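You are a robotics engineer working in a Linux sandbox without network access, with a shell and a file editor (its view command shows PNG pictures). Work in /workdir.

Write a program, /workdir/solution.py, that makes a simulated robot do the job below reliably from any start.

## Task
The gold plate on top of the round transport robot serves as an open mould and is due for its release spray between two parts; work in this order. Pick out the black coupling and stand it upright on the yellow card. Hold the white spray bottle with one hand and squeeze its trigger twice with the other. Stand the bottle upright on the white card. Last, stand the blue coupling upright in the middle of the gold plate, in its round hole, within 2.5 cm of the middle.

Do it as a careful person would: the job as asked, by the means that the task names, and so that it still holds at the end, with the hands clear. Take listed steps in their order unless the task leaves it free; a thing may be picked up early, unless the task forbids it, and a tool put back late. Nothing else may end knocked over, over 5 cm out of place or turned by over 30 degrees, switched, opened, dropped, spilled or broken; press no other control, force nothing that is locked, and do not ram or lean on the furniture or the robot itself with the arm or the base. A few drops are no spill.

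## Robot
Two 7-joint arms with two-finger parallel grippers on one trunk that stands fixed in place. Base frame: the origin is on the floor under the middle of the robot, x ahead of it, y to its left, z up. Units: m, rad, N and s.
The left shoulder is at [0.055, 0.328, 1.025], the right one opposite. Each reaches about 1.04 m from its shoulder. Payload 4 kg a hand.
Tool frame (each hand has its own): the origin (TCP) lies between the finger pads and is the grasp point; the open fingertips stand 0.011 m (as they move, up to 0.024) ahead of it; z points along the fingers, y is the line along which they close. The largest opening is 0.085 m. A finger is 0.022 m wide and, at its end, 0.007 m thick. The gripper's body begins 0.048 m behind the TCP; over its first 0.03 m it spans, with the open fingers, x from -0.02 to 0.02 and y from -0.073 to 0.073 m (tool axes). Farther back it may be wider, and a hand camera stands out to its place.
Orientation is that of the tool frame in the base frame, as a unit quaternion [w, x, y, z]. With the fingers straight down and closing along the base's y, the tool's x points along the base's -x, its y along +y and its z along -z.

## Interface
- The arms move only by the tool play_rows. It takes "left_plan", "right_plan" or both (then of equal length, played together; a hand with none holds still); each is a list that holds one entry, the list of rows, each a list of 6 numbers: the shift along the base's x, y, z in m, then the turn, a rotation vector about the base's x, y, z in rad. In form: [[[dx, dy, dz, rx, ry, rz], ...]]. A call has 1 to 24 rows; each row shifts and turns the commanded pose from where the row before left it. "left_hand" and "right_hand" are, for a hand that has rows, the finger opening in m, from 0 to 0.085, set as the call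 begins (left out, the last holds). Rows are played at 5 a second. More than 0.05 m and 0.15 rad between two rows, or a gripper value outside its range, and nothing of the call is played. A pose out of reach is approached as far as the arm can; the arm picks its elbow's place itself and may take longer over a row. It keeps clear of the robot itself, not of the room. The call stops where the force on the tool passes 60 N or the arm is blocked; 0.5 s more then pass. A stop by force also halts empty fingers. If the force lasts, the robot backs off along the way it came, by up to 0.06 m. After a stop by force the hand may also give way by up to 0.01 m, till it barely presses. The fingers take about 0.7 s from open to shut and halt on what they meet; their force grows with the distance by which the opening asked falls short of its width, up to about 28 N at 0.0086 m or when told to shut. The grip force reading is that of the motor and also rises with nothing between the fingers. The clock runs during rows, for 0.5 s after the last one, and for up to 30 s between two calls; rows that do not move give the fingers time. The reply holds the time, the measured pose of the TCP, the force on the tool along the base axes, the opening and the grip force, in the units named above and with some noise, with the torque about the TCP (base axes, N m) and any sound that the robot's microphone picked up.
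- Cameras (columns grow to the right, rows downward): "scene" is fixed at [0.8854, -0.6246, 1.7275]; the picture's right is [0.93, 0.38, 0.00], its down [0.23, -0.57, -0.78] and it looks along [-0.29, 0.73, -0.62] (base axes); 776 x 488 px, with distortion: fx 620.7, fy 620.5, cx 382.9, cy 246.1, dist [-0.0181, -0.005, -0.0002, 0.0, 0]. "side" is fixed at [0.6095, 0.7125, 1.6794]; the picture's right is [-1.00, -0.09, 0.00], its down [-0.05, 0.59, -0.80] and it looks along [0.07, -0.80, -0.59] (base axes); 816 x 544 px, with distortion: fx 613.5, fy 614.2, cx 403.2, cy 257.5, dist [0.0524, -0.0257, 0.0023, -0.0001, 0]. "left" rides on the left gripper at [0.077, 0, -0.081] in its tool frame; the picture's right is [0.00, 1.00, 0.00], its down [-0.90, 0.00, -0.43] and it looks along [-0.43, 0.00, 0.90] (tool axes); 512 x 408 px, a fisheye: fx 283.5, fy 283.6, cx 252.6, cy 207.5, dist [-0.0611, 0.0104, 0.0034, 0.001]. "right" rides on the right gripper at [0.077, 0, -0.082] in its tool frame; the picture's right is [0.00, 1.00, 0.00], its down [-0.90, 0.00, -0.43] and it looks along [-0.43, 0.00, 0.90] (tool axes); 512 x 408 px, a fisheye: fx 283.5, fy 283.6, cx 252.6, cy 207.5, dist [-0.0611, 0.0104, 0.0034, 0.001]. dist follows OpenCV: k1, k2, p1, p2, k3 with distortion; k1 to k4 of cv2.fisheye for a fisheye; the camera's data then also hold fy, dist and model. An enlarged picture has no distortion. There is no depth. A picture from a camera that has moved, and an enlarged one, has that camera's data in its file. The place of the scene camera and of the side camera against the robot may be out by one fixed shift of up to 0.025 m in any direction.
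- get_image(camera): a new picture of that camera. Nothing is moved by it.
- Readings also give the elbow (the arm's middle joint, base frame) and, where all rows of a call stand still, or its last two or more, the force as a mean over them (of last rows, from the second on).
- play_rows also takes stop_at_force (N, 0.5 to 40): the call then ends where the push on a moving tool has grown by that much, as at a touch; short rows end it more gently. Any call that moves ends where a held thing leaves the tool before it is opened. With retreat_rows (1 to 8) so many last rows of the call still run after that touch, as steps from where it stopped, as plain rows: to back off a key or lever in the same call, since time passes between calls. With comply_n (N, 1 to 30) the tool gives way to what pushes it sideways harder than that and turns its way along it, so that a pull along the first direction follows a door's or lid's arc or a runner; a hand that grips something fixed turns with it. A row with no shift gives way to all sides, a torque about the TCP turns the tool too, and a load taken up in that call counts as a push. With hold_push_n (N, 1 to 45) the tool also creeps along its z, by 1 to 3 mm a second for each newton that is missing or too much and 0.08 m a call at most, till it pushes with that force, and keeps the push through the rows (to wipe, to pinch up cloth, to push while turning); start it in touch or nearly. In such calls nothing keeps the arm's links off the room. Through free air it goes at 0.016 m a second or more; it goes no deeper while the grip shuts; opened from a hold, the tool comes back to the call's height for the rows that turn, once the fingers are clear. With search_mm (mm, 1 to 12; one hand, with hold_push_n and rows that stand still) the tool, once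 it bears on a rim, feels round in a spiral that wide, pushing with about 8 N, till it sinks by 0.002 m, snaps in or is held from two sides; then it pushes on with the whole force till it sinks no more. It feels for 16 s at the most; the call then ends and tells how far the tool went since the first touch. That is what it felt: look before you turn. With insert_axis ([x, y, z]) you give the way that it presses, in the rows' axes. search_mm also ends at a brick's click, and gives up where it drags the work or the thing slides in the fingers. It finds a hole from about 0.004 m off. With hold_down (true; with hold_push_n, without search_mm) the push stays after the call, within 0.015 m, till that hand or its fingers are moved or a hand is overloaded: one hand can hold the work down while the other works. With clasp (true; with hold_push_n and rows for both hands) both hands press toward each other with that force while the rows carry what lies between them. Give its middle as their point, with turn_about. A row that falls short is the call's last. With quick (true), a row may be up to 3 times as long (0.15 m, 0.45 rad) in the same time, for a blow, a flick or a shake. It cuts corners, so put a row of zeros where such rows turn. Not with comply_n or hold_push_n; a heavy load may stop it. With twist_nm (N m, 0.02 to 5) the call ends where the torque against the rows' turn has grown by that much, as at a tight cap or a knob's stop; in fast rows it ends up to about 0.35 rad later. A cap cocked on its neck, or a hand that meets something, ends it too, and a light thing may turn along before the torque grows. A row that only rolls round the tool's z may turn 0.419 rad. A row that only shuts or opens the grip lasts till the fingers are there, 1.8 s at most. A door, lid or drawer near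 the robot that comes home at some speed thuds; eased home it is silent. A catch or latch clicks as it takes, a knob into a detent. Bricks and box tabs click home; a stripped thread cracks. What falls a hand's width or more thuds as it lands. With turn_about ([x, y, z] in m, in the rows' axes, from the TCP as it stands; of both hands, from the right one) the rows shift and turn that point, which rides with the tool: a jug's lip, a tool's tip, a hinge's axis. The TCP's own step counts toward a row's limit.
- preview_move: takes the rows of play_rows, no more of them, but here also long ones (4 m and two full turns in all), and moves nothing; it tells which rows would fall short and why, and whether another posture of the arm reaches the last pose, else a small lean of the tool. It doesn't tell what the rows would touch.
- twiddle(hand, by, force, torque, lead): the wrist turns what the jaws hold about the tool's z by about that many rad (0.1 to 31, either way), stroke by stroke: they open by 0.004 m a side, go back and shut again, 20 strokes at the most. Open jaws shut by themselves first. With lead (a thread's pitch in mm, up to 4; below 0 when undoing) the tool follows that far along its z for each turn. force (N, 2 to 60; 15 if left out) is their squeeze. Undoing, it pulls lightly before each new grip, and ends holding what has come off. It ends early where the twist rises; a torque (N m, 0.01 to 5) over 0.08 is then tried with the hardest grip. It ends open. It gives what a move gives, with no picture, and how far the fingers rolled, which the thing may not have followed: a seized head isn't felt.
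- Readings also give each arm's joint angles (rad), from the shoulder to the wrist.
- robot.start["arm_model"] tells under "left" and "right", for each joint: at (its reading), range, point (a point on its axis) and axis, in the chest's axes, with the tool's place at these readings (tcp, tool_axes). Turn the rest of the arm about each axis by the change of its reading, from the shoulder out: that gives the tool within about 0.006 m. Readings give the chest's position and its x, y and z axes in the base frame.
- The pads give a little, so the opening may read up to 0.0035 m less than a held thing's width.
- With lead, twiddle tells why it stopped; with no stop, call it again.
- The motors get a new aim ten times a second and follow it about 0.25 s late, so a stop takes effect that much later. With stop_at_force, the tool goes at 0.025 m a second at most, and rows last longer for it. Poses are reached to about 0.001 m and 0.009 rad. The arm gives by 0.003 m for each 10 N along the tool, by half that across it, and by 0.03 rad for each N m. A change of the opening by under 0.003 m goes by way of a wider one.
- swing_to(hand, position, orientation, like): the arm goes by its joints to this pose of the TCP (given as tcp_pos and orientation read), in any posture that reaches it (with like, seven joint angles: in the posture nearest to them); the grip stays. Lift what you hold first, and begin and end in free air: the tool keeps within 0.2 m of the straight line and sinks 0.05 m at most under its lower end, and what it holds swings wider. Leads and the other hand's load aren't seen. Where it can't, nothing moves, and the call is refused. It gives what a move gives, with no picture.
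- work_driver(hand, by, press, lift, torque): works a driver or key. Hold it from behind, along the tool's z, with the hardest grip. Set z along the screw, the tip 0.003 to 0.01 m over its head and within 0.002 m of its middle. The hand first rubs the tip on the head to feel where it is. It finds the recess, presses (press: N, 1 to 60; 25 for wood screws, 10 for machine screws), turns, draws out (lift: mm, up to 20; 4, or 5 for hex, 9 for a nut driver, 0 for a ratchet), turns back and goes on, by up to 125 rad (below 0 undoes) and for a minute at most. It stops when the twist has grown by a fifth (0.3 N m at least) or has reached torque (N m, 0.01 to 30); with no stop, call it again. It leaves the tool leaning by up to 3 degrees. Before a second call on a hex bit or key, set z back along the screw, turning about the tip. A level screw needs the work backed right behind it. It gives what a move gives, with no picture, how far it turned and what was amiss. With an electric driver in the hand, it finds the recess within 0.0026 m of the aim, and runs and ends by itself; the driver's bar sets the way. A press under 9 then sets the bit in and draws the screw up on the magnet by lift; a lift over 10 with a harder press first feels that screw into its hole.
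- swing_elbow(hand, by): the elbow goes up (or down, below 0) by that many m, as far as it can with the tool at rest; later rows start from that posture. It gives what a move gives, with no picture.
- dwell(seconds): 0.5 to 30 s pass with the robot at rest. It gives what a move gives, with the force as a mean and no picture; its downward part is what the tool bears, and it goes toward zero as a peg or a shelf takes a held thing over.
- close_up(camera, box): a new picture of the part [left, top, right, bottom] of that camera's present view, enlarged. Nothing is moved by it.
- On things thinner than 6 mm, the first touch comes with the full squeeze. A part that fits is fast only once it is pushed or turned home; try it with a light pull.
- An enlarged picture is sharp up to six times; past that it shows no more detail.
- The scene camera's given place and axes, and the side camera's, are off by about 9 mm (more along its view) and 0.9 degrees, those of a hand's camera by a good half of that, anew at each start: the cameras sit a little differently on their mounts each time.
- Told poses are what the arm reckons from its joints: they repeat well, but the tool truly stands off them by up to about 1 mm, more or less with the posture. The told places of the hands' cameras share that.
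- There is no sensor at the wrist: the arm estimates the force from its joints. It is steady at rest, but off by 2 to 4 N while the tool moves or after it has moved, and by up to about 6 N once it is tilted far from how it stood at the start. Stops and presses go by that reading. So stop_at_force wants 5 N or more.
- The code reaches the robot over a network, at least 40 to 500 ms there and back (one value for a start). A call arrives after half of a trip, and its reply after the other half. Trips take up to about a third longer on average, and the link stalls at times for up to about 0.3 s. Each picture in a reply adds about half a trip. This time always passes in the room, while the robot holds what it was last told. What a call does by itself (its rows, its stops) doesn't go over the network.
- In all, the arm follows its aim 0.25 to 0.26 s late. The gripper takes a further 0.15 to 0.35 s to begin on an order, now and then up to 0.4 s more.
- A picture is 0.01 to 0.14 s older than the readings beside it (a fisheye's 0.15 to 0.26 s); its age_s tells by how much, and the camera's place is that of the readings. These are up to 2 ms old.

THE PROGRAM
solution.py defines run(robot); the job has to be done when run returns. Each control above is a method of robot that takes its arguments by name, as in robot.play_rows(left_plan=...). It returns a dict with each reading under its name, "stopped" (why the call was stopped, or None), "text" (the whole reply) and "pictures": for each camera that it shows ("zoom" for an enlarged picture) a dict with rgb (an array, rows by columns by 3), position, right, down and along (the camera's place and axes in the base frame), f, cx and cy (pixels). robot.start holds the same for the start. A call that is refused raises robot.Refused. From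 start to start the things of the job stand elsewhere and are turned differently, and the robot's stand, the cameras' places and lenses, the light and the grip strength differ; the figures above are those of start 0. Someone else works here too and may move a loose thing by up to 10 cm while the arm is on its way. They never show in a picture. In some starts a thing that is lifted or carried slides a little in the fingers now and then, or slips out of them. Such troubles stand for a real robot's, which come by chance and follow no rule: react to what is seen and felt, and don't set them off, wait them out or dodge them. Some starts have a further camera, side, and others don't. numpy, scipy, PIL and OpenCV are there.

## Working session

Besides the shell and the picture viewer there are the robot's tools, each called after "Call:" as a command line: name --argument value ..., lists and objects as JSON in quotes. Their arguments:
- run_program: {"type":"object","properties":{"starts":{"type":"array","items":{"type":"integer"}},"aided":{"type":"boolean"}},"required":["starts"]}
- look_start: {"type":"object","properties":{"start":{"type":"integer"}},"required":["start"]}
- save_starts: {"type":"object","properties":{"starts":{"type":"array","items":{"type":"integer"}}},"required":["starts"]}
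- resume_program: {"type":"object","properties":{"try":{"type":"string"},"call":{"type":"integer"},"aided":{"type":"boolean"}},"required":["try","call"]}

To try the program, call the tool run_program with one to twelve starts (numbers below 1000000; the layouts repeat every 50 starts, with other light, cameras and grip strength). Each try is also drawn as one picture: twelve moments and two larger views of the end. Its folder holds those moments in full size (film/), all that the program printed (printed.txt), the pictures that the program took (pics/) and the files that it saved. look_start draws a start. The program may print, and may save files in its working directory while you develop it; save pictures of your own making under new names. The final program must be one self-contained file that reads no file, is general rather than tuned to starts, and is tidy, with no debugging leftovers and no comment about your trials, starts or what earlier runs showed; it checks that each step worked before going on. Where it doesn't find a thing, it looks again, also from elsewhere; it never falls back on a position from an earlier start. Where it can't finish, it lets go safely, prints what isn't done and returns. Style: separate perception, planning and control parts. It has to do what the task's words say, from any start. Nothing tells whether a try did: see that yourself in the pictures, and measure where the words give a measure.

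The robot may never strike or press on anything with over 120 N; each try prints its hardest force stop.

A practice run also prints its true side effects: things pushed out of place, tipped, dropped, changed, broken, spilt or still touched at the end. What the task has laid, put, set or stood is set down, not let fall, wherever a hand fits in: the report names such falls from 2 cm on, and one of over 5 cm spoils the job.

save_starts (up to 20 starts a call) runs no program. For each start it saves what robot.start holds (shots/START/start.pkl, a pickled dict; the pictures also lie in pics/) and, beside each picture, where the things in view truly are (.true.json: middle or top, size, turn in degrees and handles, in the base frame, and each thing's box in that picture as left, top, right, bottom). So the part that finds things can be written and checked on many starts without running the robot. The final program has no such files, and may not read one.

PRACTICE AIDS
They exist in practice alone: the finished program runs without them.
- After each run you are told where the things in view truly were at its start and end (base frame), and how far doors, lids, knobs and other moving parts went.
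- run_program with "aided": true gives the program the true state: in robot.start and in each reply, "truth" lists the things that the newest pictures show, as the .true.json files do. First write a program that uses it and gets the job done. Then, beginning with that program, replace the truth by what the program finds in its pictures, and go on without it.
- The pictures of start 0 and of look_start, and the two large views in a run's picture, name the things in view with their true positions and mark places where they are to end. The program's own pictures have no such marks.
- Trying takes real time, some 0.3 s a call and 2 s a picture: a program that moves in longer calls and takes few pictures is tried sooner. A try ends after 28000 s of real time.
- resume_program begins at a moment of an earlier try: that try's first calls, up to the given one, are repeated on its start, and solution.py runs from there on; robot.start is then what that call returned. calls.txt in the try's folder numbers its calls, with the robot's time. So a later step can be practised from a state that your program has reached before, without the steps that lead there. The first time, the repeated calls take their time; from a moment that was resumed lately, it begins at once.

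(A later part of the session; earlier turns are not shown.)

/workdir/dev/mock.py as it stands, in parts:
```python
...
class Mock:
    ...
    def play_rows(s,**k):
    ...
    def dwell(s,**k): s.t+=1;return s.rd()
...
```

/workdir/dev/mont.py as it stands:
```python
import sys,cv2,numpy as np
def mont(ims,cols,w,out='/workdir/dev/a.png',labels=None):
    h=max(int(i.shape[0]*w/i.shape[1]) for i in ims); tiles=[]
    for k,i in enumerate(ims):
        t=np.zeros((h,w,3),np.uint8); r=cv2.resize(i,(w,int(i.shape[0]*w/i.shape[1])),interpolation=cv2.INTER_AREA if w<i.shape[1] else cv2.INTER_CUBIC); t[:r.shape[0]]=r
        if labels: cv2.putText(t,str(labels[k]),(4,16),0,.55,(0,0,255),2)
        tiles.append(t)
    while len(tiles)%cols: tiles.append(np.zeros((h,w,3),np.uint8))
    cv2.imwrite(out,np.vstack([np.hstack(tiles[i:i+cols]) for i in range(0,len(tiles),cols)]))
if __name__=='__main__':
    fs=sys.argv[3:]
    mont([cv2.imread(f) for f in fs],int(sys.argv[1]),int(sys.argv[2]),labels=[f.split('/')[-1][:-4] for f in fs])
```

```bash
cd /workdir && cat src/35_scene.py && cat src/30_perception.py
```

```text
class Eyes:
    """The two hand cameras."""

    GRIPPER_BOX = [80, 235, 430, 408]
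    WIDE_BOX = [96, 20, 416, 290]

    def __init__(self, robot, arms):
        self.robot, self.arms = robot, arms
        self.corrections = {}

    def picture(self, side, box):
        try:
            return self.robot.close_up(camera=side, box=box)["pictures"]["zoom"]
        except self.robot.Refused as refusal:
            raise Setback(f"no picture: {refusal}") from refusal

    def calibrate(self, side):
        """Find how the camera sits on its hand, unless that is known; the gripper must be open."""
        if side not in self.corrections and self.arms.gap(side) > FULL_OPENING - 0.001:
            picture = self.picture(side, self.GRIPPER_BOX)
            told = CAMERA_MOUNT.copy()
            told[:3, 3] = apply(invert(self.arms.tool(side)), picture["position"])
            mount = fit_mount(picture, told)
            if mount is not None:
                self.corrections[side] = invert(told) @ mount

    def view(self, side, box):
        picture = self.picture(side, box)
        pose = picture_pose(picture) @ self.corrections.get(side, np.eye(4))
        return View(side, picture, pose, np.vstack([self.arms.balls(arm) for arm in SIDES]))

    def box_round(self, side, centre, radius):
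        """The part of the camera's own picture that shows this ball, or None."""
        lens = self.robot.start["pictures"][side]
        size = np.array(lens["rgb"].shape[1::-1])
        local = apply(invert(self.arms.tool(side) @ CAMERA_MOUNT), centre)
        off_axis, way = np.arctan2(np.hypot(*local[:2]), local[2]), bearing(local)
        out = lens["f"] * off_axis * (1 + lens["dist"][0] * off_axis ** 2)
        pixel = out * np.array([np.cos(way), np.sin(way)]) + (lens["cx"], lens["cy"])
        if off_axis > 1 or (pixel < 10).any() or (pixel > size - 10).any():
            return None
        half = np.clip(lens["f"] * radius / np.linalg.norm(local), 43, 170)
        middle = np.clip(pixel, half, size - half)
        return np.r_[middle - half, middle + half].astype(int).tolist()

    def views(self, wide_sides, centre=None, radius=0.1):
        """Wide views from these hands, and enlarged ones of a ball from all that can see it."""
        boxes = [(side, self.WIDE_BOX) for side in wide_sides]
        if centre is not None:
            boxes += [(side, self.box_round(side, centre, radius)) for side in SIDES]
        return [self.view(side, box) for side, box in boxes if box is not None]


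class Scene:
    """Where the things are. A missing thing keeps the pose at which it was last seen."""

    LEAST_SEEN = {BOTTLE: 2e-4, PLATE: 20e-4, BLUE: 1.5e-4, BLACK: 1.5e-4, YELLOW: 8e-4, WHITE: 8e-4}
    CLEAR, GOOD, PLAUSIBLE = 0.55, 0.4, -0.1

    def __init__(self, arms):
        self.arms = arms
        self.top = None
        self.greys = {}
        self.resting = {}
        self.held = {}
        self.missing = set(SHAPES)

    def holder(self, name):
        return self.held[name][0] if name in self.held else None

    def load(self, side):
        return next((name for name in self.held if self.holder(name) == side), None)

    def poses(self):
        carried = {name: self.arms.tool(side) @ in_hand for name, (side, in_hand) in self.held.items()}
        return {**self.resting, **carried}

    def take(self, side, name):
        """Note that the pads have closed on the thing, which centres it between them."""
        tool, pose = self.arms.tool(side), self.resting.pop(name)
        in_hand = invert(tool) @ pose
        pinched = (0, 0, apply(invert(pose), tool[:3, 3])[2])
        self.held[name] = side, nudged(in_hand, (0, -apply(in_hand, pinched)[1], 0))

    def leave(self, name, pose):
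        del self.held[name]
        self.resting[name] = pose

    def lose(self, name):
        self.leave(name, rigid(self.floor(self.poses()[name][None, :2, 3])[0]))
        self.missing.add(name)

    def floor(self, places):
        """The places (x, y), each with the height of what a coupling would stand on there."""
        points = np.c_[places, np.full(len(places), TOP_Z)]
        if PLATE in self.resting:
            local = apply(invert(self.resting[PLATE]), points) + (0, 0, PLATE_HEIGHT / 2)
            on_plate = np.any([part.distance(local) < 0 for part in SHAPES[PLATE].parts], axis=0)
            in_hole = np.linalg.norm(local[:, :2], axis=1) < HOLE_RADIUS - 0.008
            points[:, 2] += np.where(in_hole, HOLE_FLOOR, on_plate * PLATE_HEIGHT)
        return points

    def free_space(self, name, pose, others):
        """The distance of the thing, at this pose, from the nearest of the others."""
        balls = placed_balls(pose, SHAPES[name].balls)
        return min((SHAPES[other].distance(self.resting[other], balls).min()
                    for other in others if other != name and other in self.resting), default=1)

    def attend(self, views, name):
        """Blank out in the views whatever could hide the thing or be taken for it."""
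        poses = self.poses()
        solids = [] if name == BOTTLE else [other for other in poses if other not in self.missing
                                            and other != name and other not in CARDS]
        bodies, gold = [], []
        for other in solids:
            for part in SHAPES[other].parts:
                is_backdrop = name in COUPLINGS and part.colour == SHAPES[PLATE].key
                (gold if is_backdrop else bodies).append(apply(poses[other], part.points))
        between_pads = name in self.held and name != BLACK
        for view in views:
            view.prepare(bodies, gold, self.arms.tool(self.holder(name))[:3, 3] if between_pads else None)

    def update(self, views):
        """Bring all poses up to date with these views."""
        if self.top is None:
            self.top = find_top(views)
            if self.top is None:
                return
        for view in views:
            self.greys[view.side] = view.balance(self.top, self.greys.get(view.side))
        for name in SHAPES:
            self.attend(views, name)
            if name not in self.held:
                self.track_resting(name, views)
            elif any(view.side == self.holder(name) for view in views):
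                self.track_held(name, views, SHAPES[name])

    def track_held(self, name, views, shape):
        side, in_hand = self.held[name]
        tool = self.arms.tool(side)
        before, after = judge(shape, tool @ in_hand, views), refine_held(shape, views, tool, in_hand)
        gain = 0.1 if name == BLACK else 0.02
        if after.agreement > self.PLAUSIBLE and after.score > before.score + gain * after.seen:
            self.held[name] = side, invert(tool) @ after.pose

    def track_resting(self, name, views):
        shape, matches = SHAPES[name], []
        if name not in self.missing:
            before = judge(shape, self.resting[name], views)
            if before.seen < self.LEAST_SEEN[name]:
                return
            after = refine_resting(shape, views, before.pose)
            matches.append(after if after.score > before.score + 0.02 * before.seen else before)
        if not matches or matches[0].agreement < self.GOOD:
            places = disc_grid(self.top, TOP_RADIUS - 0.015, 0.01)
            if name in COUPLINGS:
                found = search(shape, views, self.floor(places))
                if found.agreement < self.GOOD:
                    found = best_of([found, search(shape, views, self.floor(places), LYING)])
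            else:
                found = search(shape, views, np.c_[places, np.full(len(places), TOP_Z)])
            if not matches or found.score > matches[0].score + 0.1 * found.seen:
                matches.append(refine_resting(shape, views, found.pose))
        match = matches[-1]
        if name in CARDS and name not in self.missing:
            # A card in shadow looks like the top, so only a clear sight of it counts.
            if match.agreement > self.CLEAR and match.seen > 2.5 * self.LEAST_SEEN[name]:
                self.resting[name] = match.pose
        elif match.agreement > self.PLAUSIBLE and match.seen > self.LEAST_SEEN[name] / 2:
            self.resting[name] = match.pose
            self.missing.discard(name)
        else:
            self.missing.add(name)

    def examine(self, name, views):
        """Tell from enlarged views whether a resting coupling stands, lies or leans."""
        shape = SHAPES[name]
        self.attend(views, name)
        slanted = search_slanted(shape, views, apply(self.resting[name], shape.centre))
        middle = apply(slanted.pose, shape.centre)
        standing = search(shape, views, self.floor(disc_grid(middle, 0.025, 0.005)))
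        standing = refine_resting(shape, views, standing.pose)
        flat = rigid((*middle[:2], TOP_Z), (0, 0, bearing(slanted.pose[:3, 2]))) @ LYING
        settled = best_of([standing, refine_resting(shape, views, flat)])
        propped = self.free_space(name, slanted.pose, (PLATE, BOTTLE)) < 0.006
        if lean(slanted.pose) < 15 * DEG:
            self.resting[name] = standing.pose
        elif not propped or slanted.score < settled.score + 0.1 * settled.seen:
            self.resting[name] = settled.pose
        else:
            self.resting[name] = slanted.pose

    def trigger_angle(self, views):
        """How far the held bottle's trigger is pulled; the bottle's pose is updated as well."""
        for view in views:
            view.balance(self.top, self.greys[view.side])
        self.attend(views, BOTTLE)
        self.track_held(BOTTLE, views, BOTTLE_BUT_TRIGGER)
        return trigger_angle(views, self.poses()[BOTTLE])

    def seat(self, support):
        """The pose of a thing that stands in the middle of this card, or in the plate's hole."""
        return raised(self.resting[support], HOLE_FLOOR if support == PLATE else CARD_THICKNESS)

    def stands_on(self, name, support):
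        if name in self.held or {name, support} & self.missing:
            return False
        local = invert(self.seat(support)) @ self.resting[name]
        if support == PLATE:
            inside = np.hypot(*local[:2, 3]) < 0.018
        else:
            inside = (np.abs(local[:2, 3]) < (0.042, 0.02)).all()
        return inside and abs(local[2, 3]) < 0.01 and lean(local) < 10 * DEG
# ======================================================================================
# Perception: models are matched to the colours in enlarged pictures of the hand cameras
# ======================================================================================

Match = namedtuple("Match", "pose score agreement seen")


def picture_pose(picture):
    """The camera's pose as a picture tells it: x right, y down, z along the view."""
    pose = rigid(picture["position"])
    axes = np.column_stack([picture["right"], picture["down"], picture["along"]])
    pose[:3, :3] = Rotation.from_matrix(axes).as_matrix()
    return pose


def pinhole(picture, points):
    """The pixels of points that are given in the camera's frame."""
    depth = np.maximum(points[..., 2:], 0.01)
    return points[..., :2] / depth * picture["f"] + (picture["cx"], picture["cy"])


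def sample(image, pixels):
    return map_coordinates(image, [pixels[..., 1], pixels[..., 0]], order=1, mode="nearest")


def log_grey(picture, blur):
    return cv2.GaussianBlur(np.log(picture["rgb"].mean(axis=2) + 12), (0, 0), blur)


def fit_mount(picture, told):
    """The camera's true pose in the tool frame, from a picture of the open gripper, or None."""
    points, along, light = gripper_edges()

    def pixels(where, error):
        return pinhole(picture, apply(invert(nudged(told, error[:3], error[3:])), where))

    grey, error = log_grey(picture, 1.5), np.zeros(6)
    for span, count in ((0.021, 29), (0.0015, 7)):
        shifts = error[:3] + np.array(list(product(np.linspace(-span, span, count), repeat=3)))
        lighter, darker = (sample(grey, pixels(points + side * light - shifts[:, None], np.zeros(6)))
                           for side in (0.0012, -0.0012))
        error[:3] = shifts[np.tanh((lighter - darker) / 0.4).mean(axis=1).argmax()]

    grey = np.exp(log_grey(picture, 0.8))
    for span in (4, 3, 2):
        at = pixels(points, error)
        normal = (pixels(points + 1e-4 * along, error) - at) @ np.array([[0, 1], [-1, 0]])
        normal /= np.linalg.norm(normal, axis=1, keepdims=True)
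        normal *= np.sign(((pixels(points + 1e-4 * light, error) - at) * normal).sum(1))[:, None]
        steps = np.arange(-span, span + 0.01, 0.2)
        rise = np.stack([sample(grey, at + (step + 0.6) * normal)
                         - sample(grey, at + (step - 0.6) * normal) for step in steps], axis=1)
        edge = steps[rise.argmax(axis=1)]
        sharp = (rise.max(axis=1) > 0.05 * sample(grey, at)) & (np.abs(edge) < span - 0.1)
        found = at + edge[:, None] * normal

        def misfit(trial):
            off = ((pixels(points, trial) - found) * normal).sum(axis=1) * sharp
            return np.r_[off / 0.4, trial[:3] / 0.005, trial[3:] / 0.006]

        result = least_squares(misfit, error, loss="soft_l1", x_scale=0.01)
        error = result.x
    if (sharp & (np.abs(result.fun[:-6]) < 2)).mean() < 0.6:
        return None
    return nudged(told, error[:3], error[3:])


def colour_maps(rgb, grey):
    """For each of COLOURS, how well each pixel suits it, from -1 to 1; grey is the top's colour."""
    def above(value, limit, width):
        return np.clip((value - limit) / width, -1, 1)

    def all_of(*maps):
        return np.minimum.reduce(maps)

    red, green, blue = cv2.split(cv2.GaussianBlur((rgb / grey).astype(np.float32), (0, 0), 0.7))
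    value = np.maximum.reduce([red, green, blue]) + 0.02
    redness, yellowness = (red - green) / value, (green - blue) / value
    warmth = redness + yellowness
    orange = all_of(above(redness, 0.28, 0.1), above(yellowness, 0.06, 0.08), above(value, 0.25, 0.1))
    yellow = all_of(above(yellowness, 0.38, 0.1), above(-redness, -0.3, 0.1), above(value, 0.85, 0.2))
    gold = all_of(above(yellowness, 0.14, 0.06), above(-redness, -0.3, 0.08), -yellow)
    white = all_of(above((red + green + blue) / 3, 1.15, 0.1), above(-np.abs(warmth), -0.22, 0.08))
    dark = above(-value, -0.64, 0.12)
    bluish = above(-warmth, 0.22, 0.1)
    maps = {"any": 0 * value, "orange": orange, "label": 0.25 * orange + 0.05,
            "plastic": -0.3 * np.maximum(orange, 0) + 0.02 * white,
            "yellow": yellow, "white": white, "gold": gold, "steel": -gold,
            "blue": np.maximum(bluish, np.minimum(dark, 0) - 0.1), "dark": all_of(dark, -bluish),
            "black": all_of(dark, above(-np.abs(warmth) * value, -0.085, 0.04))}
    return np.stack([maps[name] for name in COLOURS])


class View:
    """One enlarged picture, with its camera's true pose and the arms as they stood."""

    def __init__(self, side, picture, pose, arms):
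        self.side, self.picture, self.pose, self.arms = side, picture, pose, arms
        self.to_camera = invert(pose)
        self.size = np.array(picture["rgb"].shape[1::-1])
        self.colours = self.maps = self.open = None

    def pixels(self, points):
        return pinhole(self.picture, apply(self.to_camera, points))

    def inside(self, pixels):
        return ((pixels >= 0) & (pixels <= self.size - 1)).all(axis=-1)

    def distance(self, points):
        return np.linalg.norm(points - self.pose[:3, 3], axis=-1)

    def balance(self, top_centre, earlier):
        """Judge colours against the bare top; its colour is returned, for later pictures."""
        rgb, data = self.picture["rgb"], self.picture
        rows, columns = np.mgrid[0:self.size[1]:4, 0:self.size[0]:4].reshape(2, -1)
        rays = np.c_[columns - data["cx"], rows - data["cy"], np.full(rows.size, data["f"])]
        rays = rays @ self.pose[:3, :3].T
        ground = self.pose[:3, 3] + rays * (TOP_Z - self.pose[2, 3]) / np.minimum(rays[:, 2:], -1)
        on_top = np.linalg.norm(ground[:, :2] - top_centre, axis=1) < TOP_RADIUS - 0.01
        shades = rgb[rows[on_top], columns[on_top]].astype(float)
        grey = np.median(shades, axis=0) if earlier is None else earlier
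        ratios = shades / grey
        level = ratios.mean(axis=1)
        bare = (np.ptp(ratios, axis=1) < 0.1 * level) & (level > 0.65) & (level < 1.45)
        if bare.sum() > 400:
            typical = np.percentile(level[bare], 40)
            grey = np.median(shades[bare & (np.abs(level - typical) < 0.12)], axis=0)
        self.colours = colour_maps(rgb, grey)
        backdrop = on_top.reshape(rgb[::4, ::4, 0].shape).astype(np.float32)
        self.colours[[COLOURS.index("black"), COLOURS.index("dark")]] *= cv2.resize(backdrop, self.size)
        return grey

    def cover(self, bodies):
        """A mask of the pixels that these convex bodies cover."""
        mask = np.zeros(self.size[::-1], np.uint8)
        for points in bodies:
            if apply(self.to_camera, points)[:, 2].min() > 0.02:
                cv2.fillConvexPoly(mask, cv2.convexHull(self.pixels(points).astype(np.int32)), 1)
        return cv2.dilate(mask, np.ones((5, 5), np.uint8))

    def prepare(self, bodies, gold, point=None):
        """Leave out of matching what these bodies cover, and the arms (nearer than the point).

        Black takes on the tint of what is round it, so any dark shade passes for it, except
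        in front of the gold bodies, whose shadows are just as dark.
        """
        hidden = self.cover(bodies)
        nearer_than = np.inf if point is None else self.distance(point)
        local = apply(self.to_camera, self.arms[:, :3])
        for centre, radius, pixel in zip(local, self.arms[:, 3], pinhole(self.picture, local)):
            if centre[2] > 1.6 * radius + 0.015 and np.linalg.norm(centre) < nearer_than:
                size = self.picture["f"] * (radius + 0.002) * np.linalg.norm(centre) / centre[2] ** 2
                cv2.circle(hidden, (int(pixel[0]), int(pixel[1])), int(size), 1, -1)
        self.open = 1 - hidden
        self.maps = self.colours * self.open
        np.copyto(self.maps[COLOURS.index("black")], self.maps[COLOURS.index("dark")],
                  where=self.cover(gold) == 0)

    def paint(self, shape, pose):
        """The thing's colour numbers as this view would show them, and where in the picture."""
        to_camera = self.to_camera @ pose
        eye = invert(to_camera)[:3, 3]
        pixels = pinhole(self.picture, apply(to_camera, shape.points))
        low = np.clip(pixels.min(axis=0), 0, self.size - 1).astype(int)
        high = np.clip(pixels.max(axis=0) + 2, low + 1, self.size).astype(int)
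        canvas = np.zeros((high - low)[::-1], np.uint8)
        for part in shape.far_to_near(eye):
            facing = [decal for decal in part.decals if (eye - decal.points[0]) @ decal.normal > 0]
            for piece in [part] + facing:
                outline = (pinhole(self.picture, apply(to_camera, piece.points)) - low) * 16
                cv2.fillConvexPoly(canvas, cv2.convexHull(outline.astype(np.int32)), piece.colour,
                                   shift=4)
        return canvas, np.s_[low[1]:high[1], low[0]:high[0]]

    def evidence(self, shape, pose):
        """For the thing at this pose: the whole support, that of its key colour, and the area
        of that colour in open view. All are areas at the thing, weighted by nearness."""
        canvas, window = self.paint(shape, pose)
        suits = np.take_along_axis(self.maps[(slice(None), *window)], canvas[None], axis=0)[0]
        key = canvas == shape.key
        distance = self.distance(apply(pose, shape.centre))
        weight = (distance / self.picture["f"]) ** 2 * min(0.3 / distance, 1.5)
        return weight * np.array([suits.sum(), suits[key].sum(), self.open[window][key].sum()])


def judge(shape, pose, views):
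    score, key, area = sum(view.evidence(shape, pose) for view in views)
    return Match(pose, score, key / max(area, 1e-9), area)


def refine(shape, views, place, steps, rounds=2, stiffness=0):
    """The best match near place(0); place turns parameters, of the sizes in steps, into a pose.

    The stiffness is the share of the support that a step away from place(0) has to gain.
    """
    def cost(x):
        match = judge(shape, place(x * steps), views)
        return stiffness * match.seen * (x @ x) - match.score

    steps, best = np.array(steps), np.zeros(len(steps))
    for scale in 0.4 ** np.arange(rounds):
        simplex = best + scale * np.vstack([np.zeros(len(steps)), np.eye(len(steps))])
        best = minimize(cost, best, method="Nelder-Mead",
                        options={"initial_simplex": simplex, "xatol": 0.08 * scale,
                                 "fatol": np.inf, "maxfev": 35 * len(steps)}).x
    return judge(shape, place(best * steps), views)


def is_round(shape, pose):
    """Whether turning the thing about the vertical changes nothing."""
    return shape.period == 0 and abs(pose[2, 2]) > 0.99


def refine_resting(shape, views, pose, rounds=2):
    """The best match for a thing that may only slide and turn on what it rests on."""
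    if is_round(shape, pose):
        return refine(shape, views, lambda x: nudged(pose, (*x, 0)), (0.005, 0.005), rounds)
    pivot = rigid(apply(pose, shape.centre))
    return refine(shape, views, lambda x: pivot @ rigid((x[0], x[1], 0), (0, 0, x[2]))
                  @ invert(pivot) @ pose, (0.007, 0.007, 0.15), rounds)


def best_of(matches):
    return max(matches, key=lambda match: match.score)


def search(shape, views, places, rest=np.eye(4)):
    """The best match for a thing that rests in this way at any of these places, turned any way."""
    count = 1 if is_round(shape, rest) else round((shape.period or 2 * np.pi) / (15 * DEG))
    turns = [rigid(turn=(0, 0, 15 * DEG * k)) @ rest for k in range(count)]
    support = np.zeros((count, len(places)))
    for view in views:
        blur = 0.003 * view.picture["f"] / view.distance(places.mean(axis=0))
        suits = cv2.GaussianBlur(view.maps[shape.key], (0, 0), blur)
        for k, turn in enumerate(turns):
            pixels = view.pixels(places[:, None] + apply(turn, shape.probes))
            support[k] += (sample(suits, pixels) * view.inside(pixels)).mean(axis=1)
    matches = []
    for _ in range(40):
        k, index = np.unravel_index(support.argmax(), support.shape)
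        matches.append(judge(shape, nudged(turns[k], places[index]), views))
        near = np.linalg.norm(places - places[index], axis=1) < 0.2 * shape.radius
        support[np.ix_(np.arange(k - 1, k + 2) % count, near)] = -np.inf
    matches.sort(key=lambda match: -match.score)
    return best_of(refine_resting(shape, views, match.pose, rounds=1) for match in matches[:4])


def search_slanted(shape, views, middle):
    """The best match for a round thing at any slant, with its middle near this point."""
    def refine_free(pose, rounds):
        pivot = pose @ rigid(shape.centre)
        return refine(shape, views, lambda x: nudged(pivot, x[:3]) @ rigid(turn=(*x[3:], 0))
                      @ rigid(-shape.centre), (0.005, 0.005, 0.005, 0.25, 0.25), rounds)

    matches = [judge(shape, rigid(middle, (0, 0, yaw * DEG)) @ rigid(turn=(0, slant * DEG, 0))
                     @ rigid(-shape.centre), views)
               for slant, yaw in product((25, 55, 85), range(0, 360, 30))]
    matches.sort(key=lambda match: -match.score)
    pose = best_of(refine_free(match.pose, 1) for match in matches[:4]).pose
    reverse = pose @ rigid(2 * shape.centre, (np.pi, 0, 0))
    return best_of(refine_free(start, 2) for start in (pose, reverse))


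def refine_held(shape, views, tool, in_hand):
    """The best match for a thing between the pads, which may have slid and turned there."""
    if shape.period == 0:
        return refine(shape, views, lambda x: tool @ rigid((x[0], 0, x[1]), (0, x[2], 0)) @ in_hand,
                      (0.002, 0.002, 0.2), stiffness=0.015)
    return refine(shape, views, lambda x: tool @ rigid((x[0], 0, x[1]), x[2:]) @ in_hand,
                  (0.003, 0.003, 0.06, 0.05, 0.05), stiffness=0.003)


def trigger_angle(views, bottle):
    """How far the trigger of the bottle at this pose is pulled."""
    def support(angle):
        pose = bottle @ rigid(TRIGGER_PIVOT, (0, angle, 0)) @ rigid(-TRIGGER_PIVOT)
        return judge(TRIGGER, pose, views).score

    return max(np.arange(-4, 26) * DEG, key=support)


def find_top(views):
    """The middle of the round top, from the step from its grey to its black rim, or None."""
    rim = oval(1, 0, count=72)
    greys = [log_grey(view.picture, 1.0) for view in views]
    centre = np.array([0.7, 0.0])
    for radius, step in ((0.3, 0.005), (0.008, 0.002)):
        places = disc_grid(centre, radius, step)
        places = np.c_[places, np.full(len(places), TOP_Z)][:, None]
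        contrast = 0
        for view, grey in zip(views, greys):
            inner, outer = (sample(grey, view.pixels(places + rim * (TOP_RADIUS + side)))
                            for side in (-0.006, 0.003))
            contrast = contrast + np.tanh((inner - outer) / 0.3).mean(axis=1) / len(views)
        centre = places[contrast.argmax(), 0, :2]
    return centre if contrast.max() > 0.3 else None
```

```bash
cd /workdir && ls runs/023* | head -30; sed -n 64,82p runs/023_start27/calls.txt 2>/dev/null | cut -c1-260 || true; cat dev/spy.py
```

```text
runs/023_start0:
calls.txt
film
film.png
log.txt
looks.pkl
pics
printed.txt
solution.py

runs/023_start14:
calls.txt
film
film.png
log.txt
looks.pkl
pics
printed.txt
solution.py

runs/023_start22:
calls.txt
film
film.png
log.txt
looks.pkl
pics
printed.txt
solution.py

64 119.3 s swing_to
65 122.5 s swing_to
66 125.4 s swing_to
67 126.5 s dwell
68 126.6 s close_up
69 126.7 s close_up
70 126.8 s close_up
71 129.0 s play_rows
72 131.7 s play_rows
73 132.9 s play_rows
74 133.6 s play_rows
75 135.7 s play_rows
76 139.6 s swing_to
77 140.7 s dwell
78 140.8 s close_up
79 140.9 s close_up
80 141.0 s close_up
81 141.1 s close_up
82 148.4 s swing_to
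# ---- development add-on ----
import pickle as _pk, time as _tm, traceback as _tb
_L=open('log.txt','w');_S=dict(truth=None,job=None,n=0,looks=[])
def _log(*a): print(f"[{_S['job'].arms.reading['time']:6.1f}]",*a,file=_L,flush=True)
def _tp(t):
    y=t['yaw']*DEG;p=rigid([*t['centre'][:2],t['foot_top_z'][0]],(0,0,y))
    return p@rigid((.0096,0,0)) if t['name']=='large tool plate' else p
def _err(name,pose):
    T=_S['truth']
    if not T: return ''
    key={PLATE:'large tool plate',YELLOW:'index card',WHITE:'index card'}.get(name,name)
    c=[t for t in T if t['name']==key]
    if not c: return ''
    t=min(c,key=lambda t:np.linalg.norm(np.array(t['centre'])-pose[:3,3]))
    if name in COUPLINGS:
        e=(apply(pose,(0,0,.0275))-t['centre'])*1e3;return f"e{e[0]:+.0f},{e[1]:+.0f},{e[2]:+.0f} lean{lean(pose)/DEG:.0f}/{t['tilt']}"
    if name==BOTTLE:
        g=[t for t in T if t['name']=='spray bottle trigger']
        if not g: return ''
        e=(apply(pose,TRIGGER_PIVOT)-g[0]['pivot'])*1e3;return f"e{e[0]:+.0f},{e[1]:+.0f},{e[2]:+.0f} ax{angle_between(pose[:3,1],np.array(g[0]['axis']))/DEG:.0f} lean{lean(pose)/DEG:.0f}/{t['tilt']} trig{g[0]['now']}"
    q=_tp(t);e=(pose-q)[:3,3]*1e3;per=SHAPES[name].period;a=(bearing(pose[:3,0])-bearing(q[:3,0])+per/2)%per-per/2
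    return f"e{e[0]:+.0f},{e[1]:+.0f},{a/DEG:+.0f}"
def _pic(s,side,box):
    r=s.robot.close_up(camera=side,box=box);_S['n']+=1
    if r.get('truth'): _S['truth']=list({t['name']+str(np.round(t['centre'],2) if 'card' in t['name'] else ''):t for t in (_S['truth'] or [])+r['truth']}.values())
    p=r['pictures']['zoom'];p['n']=_S['n'];return p
Eyes.picture=_pic
def _wrap(cls,name,before=None,after=None):
    f=getattr(cls,name)
    def g(*a,**k):
        if before: before(*a,**k)
        t=_tm.process_time()
        try: r=f(*a,**k)
        except Setback as e:
            if not getattr(e,'_l',0): e._l=1;_log('!! SETBACK in',name,e)
            raise
        if after: after(r,_tm.process_time()-t,*a,**k)
        return r
    setattr(cls,name,g)
def _keep(kind):
    def k(s,*a):
        views=a[-1];_S['looks'].append(dict(kind=kind,arg=a[0] if len(a)>1 else None,views=[(v.side,{k:x for k,x in v.picture.items() if k!='rgb'},v.pose,v.arms) for v in views],resting=dict(s.resting),held=dict(s.held),missing=set(s.missing),top=s.top,greys=dict(s.greys),reading={k:v for k,v in s.arms.reading.items() if k.startswith(('left_','right_'))},truth=_S['truth']))
    return k
def _upd(r,dt,s,views):
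    _log(f"look#{len(_S['looks'])-1} pics{[v.picture['n'] for v in views]} {dt:.1f}s missing{sorted(s.missing)}")
    for n,p in s.poses().items():
        s.attend(views,n);m=judge(SHAPES[n],p,views);print(f"      {n:15s}{'H' if n in s.held else ' '} {p[:3,3].round(3)} a{m.agreement:.2f} seen{m.seen*1e4:.0f} {_err(n,p)}",file=_L,flush=True)
    _S['truth']=None
_wrap(Scene,'update',_keep('update'),_upd)
_wrap(Scene,'examine',_keep('examine'),lambda r,dt,s,n,v:_log(f"examine {n} {s.resting[n][:3,3].round(3)} axis{s.resting[n][:3,2].round(2)} {dt:.1f}s"))
def _trg(r,dt,s,v):
    _log(f"trigger {r/DEG:.0f} pics{[x.picture['n'] for x in v]} grip{(invert(s.held[BOTTLE][1])[:3,3]*1e3).round(1)} clicks{s.arms.clicks} {_err(BOTTLE,s.poses()[BOTTLE])} F{s.arms.force(OTHER[s.holder(BOTTLE)])@s.poses()[BOTTLE][:3,0]:.1f}");_S['truth']=None
_wrap(Scene,'trigger_angle',_keep('trigger'),_trg)
def _d(st):
    if not st: return '-'
    z=st.tool[:3,2];return f"{st.hold.side} {st.tool[:3,3].round(3)} h{bearing(z)/DEG:.0f} dip{-np.arcsin(z[2])/DEG:.0f} x{st.tool[2,0]:.1f} grip{(st.hold.grip[:3,3]*1e3).round(0)} c{st.cost:.1f}"
_wrap(Planner,'pick',None,lambda r,dt,s,n,p:_log('pick',n,_d(r[0]),'| park',_d(r[1]),f'{dt:.1f}s'))
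_wrap(Planner,'route',None,lambda r,dt,s,side,end,**k:_log('route',side,[p.tool[:3,3].round(2).tolist() for p in r],f'{dt:.1f}s'))
def _rd(side):
    a=_S['job'].arms;return f"{a.tool(side)[:3,3].round(3)} gap{a.gap(side)} f{a.reading[side+'_gripper_force']} F{a.reading[side+'_force']} q{np.round(a.reading[side+'_joint angles'],1)} {'stop:'+str(a.reading['stopped']) if a.reading['stopped'] else ''} {a.reading['text'].partition('heard')[2][:30]}"
_wrap(Arms,'grip',None,lambda r,dt,s,side,o:_log('grip',side,o,_rd(side)))
_wrap(Arms,'go',None,lambda r,dt,s,side,t,p,**k:_log('  at',side,_rd(side)))
_wrap(Arms,'lower',None,lambda r,dt,s,side,t:_log(f'lower {r*1e3:.1f}',_rd(side)))
_wrap(Arms,'swing',None,lambda r,dt,s,side,t,j,n=5:_log('  sw' if n==5 else '  sw-split',side,_rd(side),'dq%.2f'%np.abs(s.joints(side)-j).max()))
_wrap(Eyes,'calibrate',None,lambda r,dt,s,side:dt>.05 and _log('calibrate',side,side in s.corrections))
for _n in ('grasp','set_down','fetch','place','spray','locate','recover','check_loads','squeeze','put_aside'): _wrap(Job,_n)
def run(robot):
    job=_S['job']=Job(robot);t=_tm.process_time()
    try: undone=job.work()
    except Exception: _log(_tb.format_exc());raise
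    finally: _pk.dump(_S['looks'],open('looks.pkl','wb'))
    print('undone',undone,'regrasps',job.regrasps,'clicks',job.arms.clicks,'pics',_S['n'],f'cpu{_tm.process_time()-t:.0f}')
```

```bash
cd /workdir && awk '/^\[ 11[5-9]|^\[ 12|^\[ 13|^\[ 14[01]/{p=1} /^\[ 14[2-9]/{p=0} p' runs/023_start27/log.txt | cut -c1-220 | head -50; ls dev
```

```text
[ 115.9]   at left [0.288 0.136 1.268] gap0.0296 f25.8 F[-2.3, 0.3, -5.4] q[ 1.3 -0.5  1.3  2.2  2.1 -1.4 -1.3]  
[ 115.9] route left [[0.29, 0.14, 1.41], [0.42, 0.08, 1.46], [0.47, 0.21, 1.26]] 1.0s
[ 119.3]   sw left [0.287 0.135 1.408] gap0.0296 f25.8 F[-1.6, 0.3, -5.7] q[ 0.8 -0.3  0.9  1.8  1.8 -1.7 -1.6]   dq0.03
[ 122.5]   sw left [0.417 0.079 1.465] gap0.0292 f25.2 F[-2.8, -0.6, -4.9] q[-0.1  0.1  0.   1.4  1.6 -1.7 -1.8]   dq0.03
[ 125.4]   sw left [0.472 0.209 1.262] gap0.0292 f26.2 F[-2.0, -0.9, -5.9] q[-1.   0.4 -0.8  1.7  1.9 -1.5 -1.2]   dq0.03
[ 126.5] look#10 pics[24, 25, 26] 1.1s missing[]
      gold plate       [0.647 0.128 1.04 ] a0.63 seen106 e+0,+1,+3
      blue coupling    [0.718 0.303 1.04 ] a0.43 seen9 e-0,+7,+1 lean0/0
      yellow card      [0.435 0.058 1.04 ] a0.84 seen34 e+0,+5,+1
      white card       [ 0.527 -0.079  1.04 ] a0.80 seen44 e+2,+4,+0
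      black coupling   [0.434 0.058 1.04 ] a0.65 seen9 e+1,+5,-2 lean0/0
      spray bottle   H [0.466 0.204 1.063] a0.62 seen121 e-0,+1,-0 ax2 lean2/5 trig-0.0
[ 126.5] route left [[0.47, 0.21, 1.26]] 0.0s
[ 129.0]   at left [0.472 0.207 1.263] gap0.0292 f25.5 F[-1.6, 0.8, -7.4] q[-1.   0.5 -0.8  1.7  2.  -1.6 -1.2]  
[ 129.0]   sw left [0.472 0.207 1.263] gap0.0292 f25.5 F[-1.6, 0.8, -7.4] q[-1.   0.5 -0.8  1.7  2.  -1.6 -1.2]   dq0.02
[ 131.7] lower -0.2 [0.472 0.206 1.239] gap0.0292 f25.9 F[-2.1, 0.3, -1.7] q[-1.   0.5 -0.8  1.7  2.  -1.5 -1.1] stop:stopped in row 11 (left hand): the force on the tool changed by as much as was asked; the commanded po
[ 132.9] grip left 0.04 [0.471 0.206 1.239] gap0.0396 f0.1 F[-4.8, 1.1, 3.5] q[-1.   0.5 -0.8  1.7  2.  -1.5 -1.1]  
[ 133.6]   at left [0.472 0.206 1.229] gap0.0403 f1.0 F[-5.2, 0.5, 5.3] q[-1.   0.5 -0.8  1.8  2.  -1.5 -1.1]  
[ 135.7]   at left [0.462 0.286 1.231] gap0.04 f0.1 F[-2.9, -1.0, 0.7] q[-1.1  0.5 -0.7  1.7  2.1 -1.7 -1.1]  
[ 135.7] route left [[0.35, 0.34, 1.43]] 0.1s
[ 139.6]   sw left [0.35 0.34 1.43] gap0.04 f0.1 F[-3.2, 1.0, 0.2] q[-0.3 -0.3  0.4  1.2  2.3 -1.8 -2.1]  : thud, thud dq0.02
[ 140.7] look#11 pics[27, 28, 29, 30] 2.1s missing['spray bottle']
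      gold plate       [0.648 0.127 1.04 ] a0.75 seen188 e+1,+1,+0
      blue coupling    [0.719 0.297 1.04 ] a0.56 seen17 e+1,+1,+1 lean0/0
      yellow card      [0.436 0.053 1.04 ] a0.78 seen101 e+1,-0,-0
      white card       [ 0.528 -0.084  1.04 ] a0.80 seen104 e+3,-1,+0
      black coupling   [0.435 0.052 1.04 ] a0.69 seen24 e+2,-1,-2 lean0/0
      spray bottle     [0.473 0.202 1.04 ] a-1.00 seen72 e+557,-85,+1218 ax91 lean0/91 trig-0.0
[ 140.7] route left [[0.6, 0.34, 1.42], [0.45, 0.08, 1.38]] 0.1s
a.png
b.png
ba.py
ba2.py
base0.py
build.py
clean.py
col.py
e1.py
e2.py
ed.py
exp1.py
exp2.py
exp3.py
exp4.py
exp5.py
exp5_full.py
expc.py
few.py
gcal.py
gcal2.py
ik1.py
ik2.py
k1.py
kin0.py
looks.py
m0.png
m1.png
m1.txt
m2.txt
mock.py
mont.py
off1.py
offs.pkl
offs2.pkl
r1.py
r2.py
r3.py
rect.py
spy.py
src_v1
st1.py
sum.py
summ.py
t_lift.py
t_ref.py
t_rel.py
t_swing.py
top.py
```

```bash
cd /workdir && cat > solution.py <<'EOF'
import numpy as np
def run(robot):
    def st(tag,r):
        print(tag,r['left_tcp_pos'],r['left_orientation'],r['left_finger_gap'],r['left_gripper_force'],r['left_force'],r['left_ft_torque'],r['text'].partition('heard')[2][:30])
    def pics():
        r=robot.get_image(camera='scene')
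        for t in r.get('truth',[]):
            if 'bottle' in t['name']: print('   ',t['name'],{k:v for k,v in t.items() if k in('centre','tilt','yaw','pivot','axis','now','box')})
        b=[t for t in r['truth'] if t['name']=='spray bottle'][0]
        for cam in ('scene','side'):
            r=robot.get_image(camera=cam) if cam=='side' else r
            p=r['pictures'][cam]
            X=np.array([0.472,0.206,1.24])-p['position']
            u=p['cx']+p['f']*(X@p['right'])/(X@p['along']);v=p['cy']+p['f']*(X@p['down'])/(X@p['along'])
            robot.close_up(camera=cam,box=[int(u-60),int(v-50),int(u+60),int(v+70)])
        robot.close_up(camera='left',box=[130,130,380,380])
    st('start',robot.dwell(seconds=0.5));pics()
    st('open',robot.play_rows(left_plan=[[[0]*6]],left_hand=0.04));pics()
    st('drop',robot.play_rows(left_plan=[[[0,0,-0.01,0,0,0]]]));pics()
    for i in range(2):
        st('back',robot.play_rows(left_plan=[[[-0.00125,0.01,0,0,0,0]]*4]));pics()
EOF
```

```text
(no output)
```

Call:
resume_program --try "023_start27" --call 72 --aided true

```text
start 27: the program ran to its end; ended at 140 s after 30 calls; force stops 0; side effects: none; picture: runs/024_start27/film.png
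truly, at the start (base frame, m): black coupling middle [0.647, 0.127, 1.075], turned -45.0 degrees; index card middle [0.435, 0.053, 1.041], turned 48.0 degrees; spray bottle middle [0.672, -0.203, 1.175], turned -139.0 degrees; spray bottle trigger middle [0.7, -0.179, 1.265], turned to -0.0 degrees (shut 0.0, open 20.0); index card middle [0.525, -0.083, 1.041], turned 89.0 degrees; blue coupling middle [0.718, 0.296, 1.067], turned -110.0 degrees; large tool plate middle [0.643, 0.135, 1.07], turned -65.0 degrees
truly, at the end (base frame, m): black coupling middle [0.433, 0.053, 1.07], turned -64.0 degrees; index card middle [0.435, 0.053, 1.041], turned 48.0 degrees; spray bottle middle [0.467, 0.208, 1.175], turned -170.0 degrees; spray bottle trigger middle [0.503, 0.213, 1.266], turned to -0.0 degrees (shut 0.0, open 20.0); index card middle [0.525, -0.083, 1.041], turned 89.0 degrees; blue coupling middle [0.718, 0.296, 1.067], turned -110.0 degrees; large tool plate middle [0.643, 0.135, 1.07], turned -65.0 degrees
truly, parts that move: spray bottle trigger turns from 0 (shut) to 20 (open) degrees: -0 at the start, -0 to -0 on the way, -0 at the end; transport robot stop button slides from 0 (shut) to 8 (open) mm: 0 at the start, 0 to 0 on the way, 0 at the end
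start [0.4715, 0.2063, 1.2388] [0.472, 0.547, -0.467, 0.51] 0.0292 25.7 [-2.5, 0.5, -2.2] [0.68, -0.35, 0.45] 
    spray bottle {'centre': [0.471, 0.204, 1.176], 'yaw': -164.0, 'tilt': 3}
    spray bottle trigger {'centre': [0.511, 0.211, 1.265], 'axis': [-0.27, 0.96, 0.04], 'pivot': [0.508, 0.21, 1.288], 'now': -0.0}
open [0.4713, 0.2064, 1.2391] [0.472, 0.547, -0.467, 0.51] 0.0396 0.1 [-3.6, 0.5, 3.7] [0.61, -0.25, 0.43] 
    spray bottle {'centre': [0.469, 0.207, 1.176], 'yaw': -169.0, 'tilt': 1}
    spray bottle trigger {'centre': [0.507, 0.212, 1.265], 'axis': [-0.19, 0.98, 0.02], 'pivot': [0.503, 0.211, 1.288], 'now': -0.0}
drop [0.4717, 0.2062, 1.2294] [0.472, 0.548, -0.466, 0.51] 0.0403 1.0 [-4.3, -0.4, 3.0] [0.34, -0.17, 0.44] 
    spray bottle {'centre': [0.467, 0.21, 1.175], 'yaw': -169.0, 'tilt': 0}
    spray bottle trigger {'centre': [0.504, 0.217, 1.265], 'axis': [-0.18, 0.98, 0.0], 'pivot': [0.5, 0.216, 1.288], 'now': -0.0}
back [0.4663, 0.2473, 1.2289] [0.472, 0.548, -0.466, 0.51] 0.04 0.2 [-4.2, -2.2, 2.3] [0.53, -0.03, 0.35] 
    spray bottle {'centre': [0.465, 0.23, 1.177], 'yaw': -170.0, 'tilt': 8}
    spray bottle trigger {'centre': [0.501, 0.249, 1.265], 'axis': [-0.18, 0.97, -0.14], 'pivot': [0.496, 0.252, 1.288], 'now': -0.0}
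back [0.462, 0.2871, 1.2285] [0.472, 0.547, -0.467, 0.51] 0.04 0.1 [-2.6, -0.4, 1.9] [0.26, -0.12, 0.4] 
    spray bottle {'centre': [0.467, 0.205, 1.176], 'yaw': -170.0, 'tilt': 2}
    spray bottle trigger {'centre': [0.504, 0.208, 1.266], 'axis': [-0.17, 0.98, 0.04], 'pivot': [0.5, 0.206, 1.289], 'now': -0.0}
```

```bash
cd /workdir && ls runs/024_start27/pics/*.png | head -40; python3 dev/mont.py 3 520 $(ls runs/024_start27/pics/*zoom*.png | sed -n '4,12p')
```

```text
runs/024_start27/pics/094_scene.png
runs/024_start27/pics/095_zoom.png
runs/024_start27/pics/096_side.png
runs/024_start27/pics/097_zoom.png
runs/024_start27/pics/098_zoom.png
runs/024_start27/pics/100_scene.png
runs/024_start27/pics/101_zoom.png
runs/024_start27/pics/102_side.png
runs/024_start27/pics/103_zoom.png
runs/024_start27/pics/104_zoom.png
runs/024_start27/pics/106_scene.png
runs/024_start27/pics/107_zoom.png
runs/024_start27/pics/108_side.png
runs/024_start27/pics/109_zoom.png
runs/024_start27/pics/110_zoom.png
runs/024_start27/pics/112_scene.png
runs/024_start27/pics/113_zoom.png
runs/024_start27/pics/114_side.png
runs/024_start27/pics/115_zoom.png
runs/024_start27/pics/116_zoom.png
runs/024_start27/pics/118_scene.png
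runs/024_start27/pics/119_zoom.png
runs/024_start27/pics/120_side.png
runs/024_start27/pics/121_zoom.png
runs/024_start27/pics/122_zoom.png
```

```bash
cd /workdir && grep -n "save\|png" dev/mont.py
```

```text
2:def mont(ims,cols,w,out='/workdir/dev/a.png',labels=None):
```

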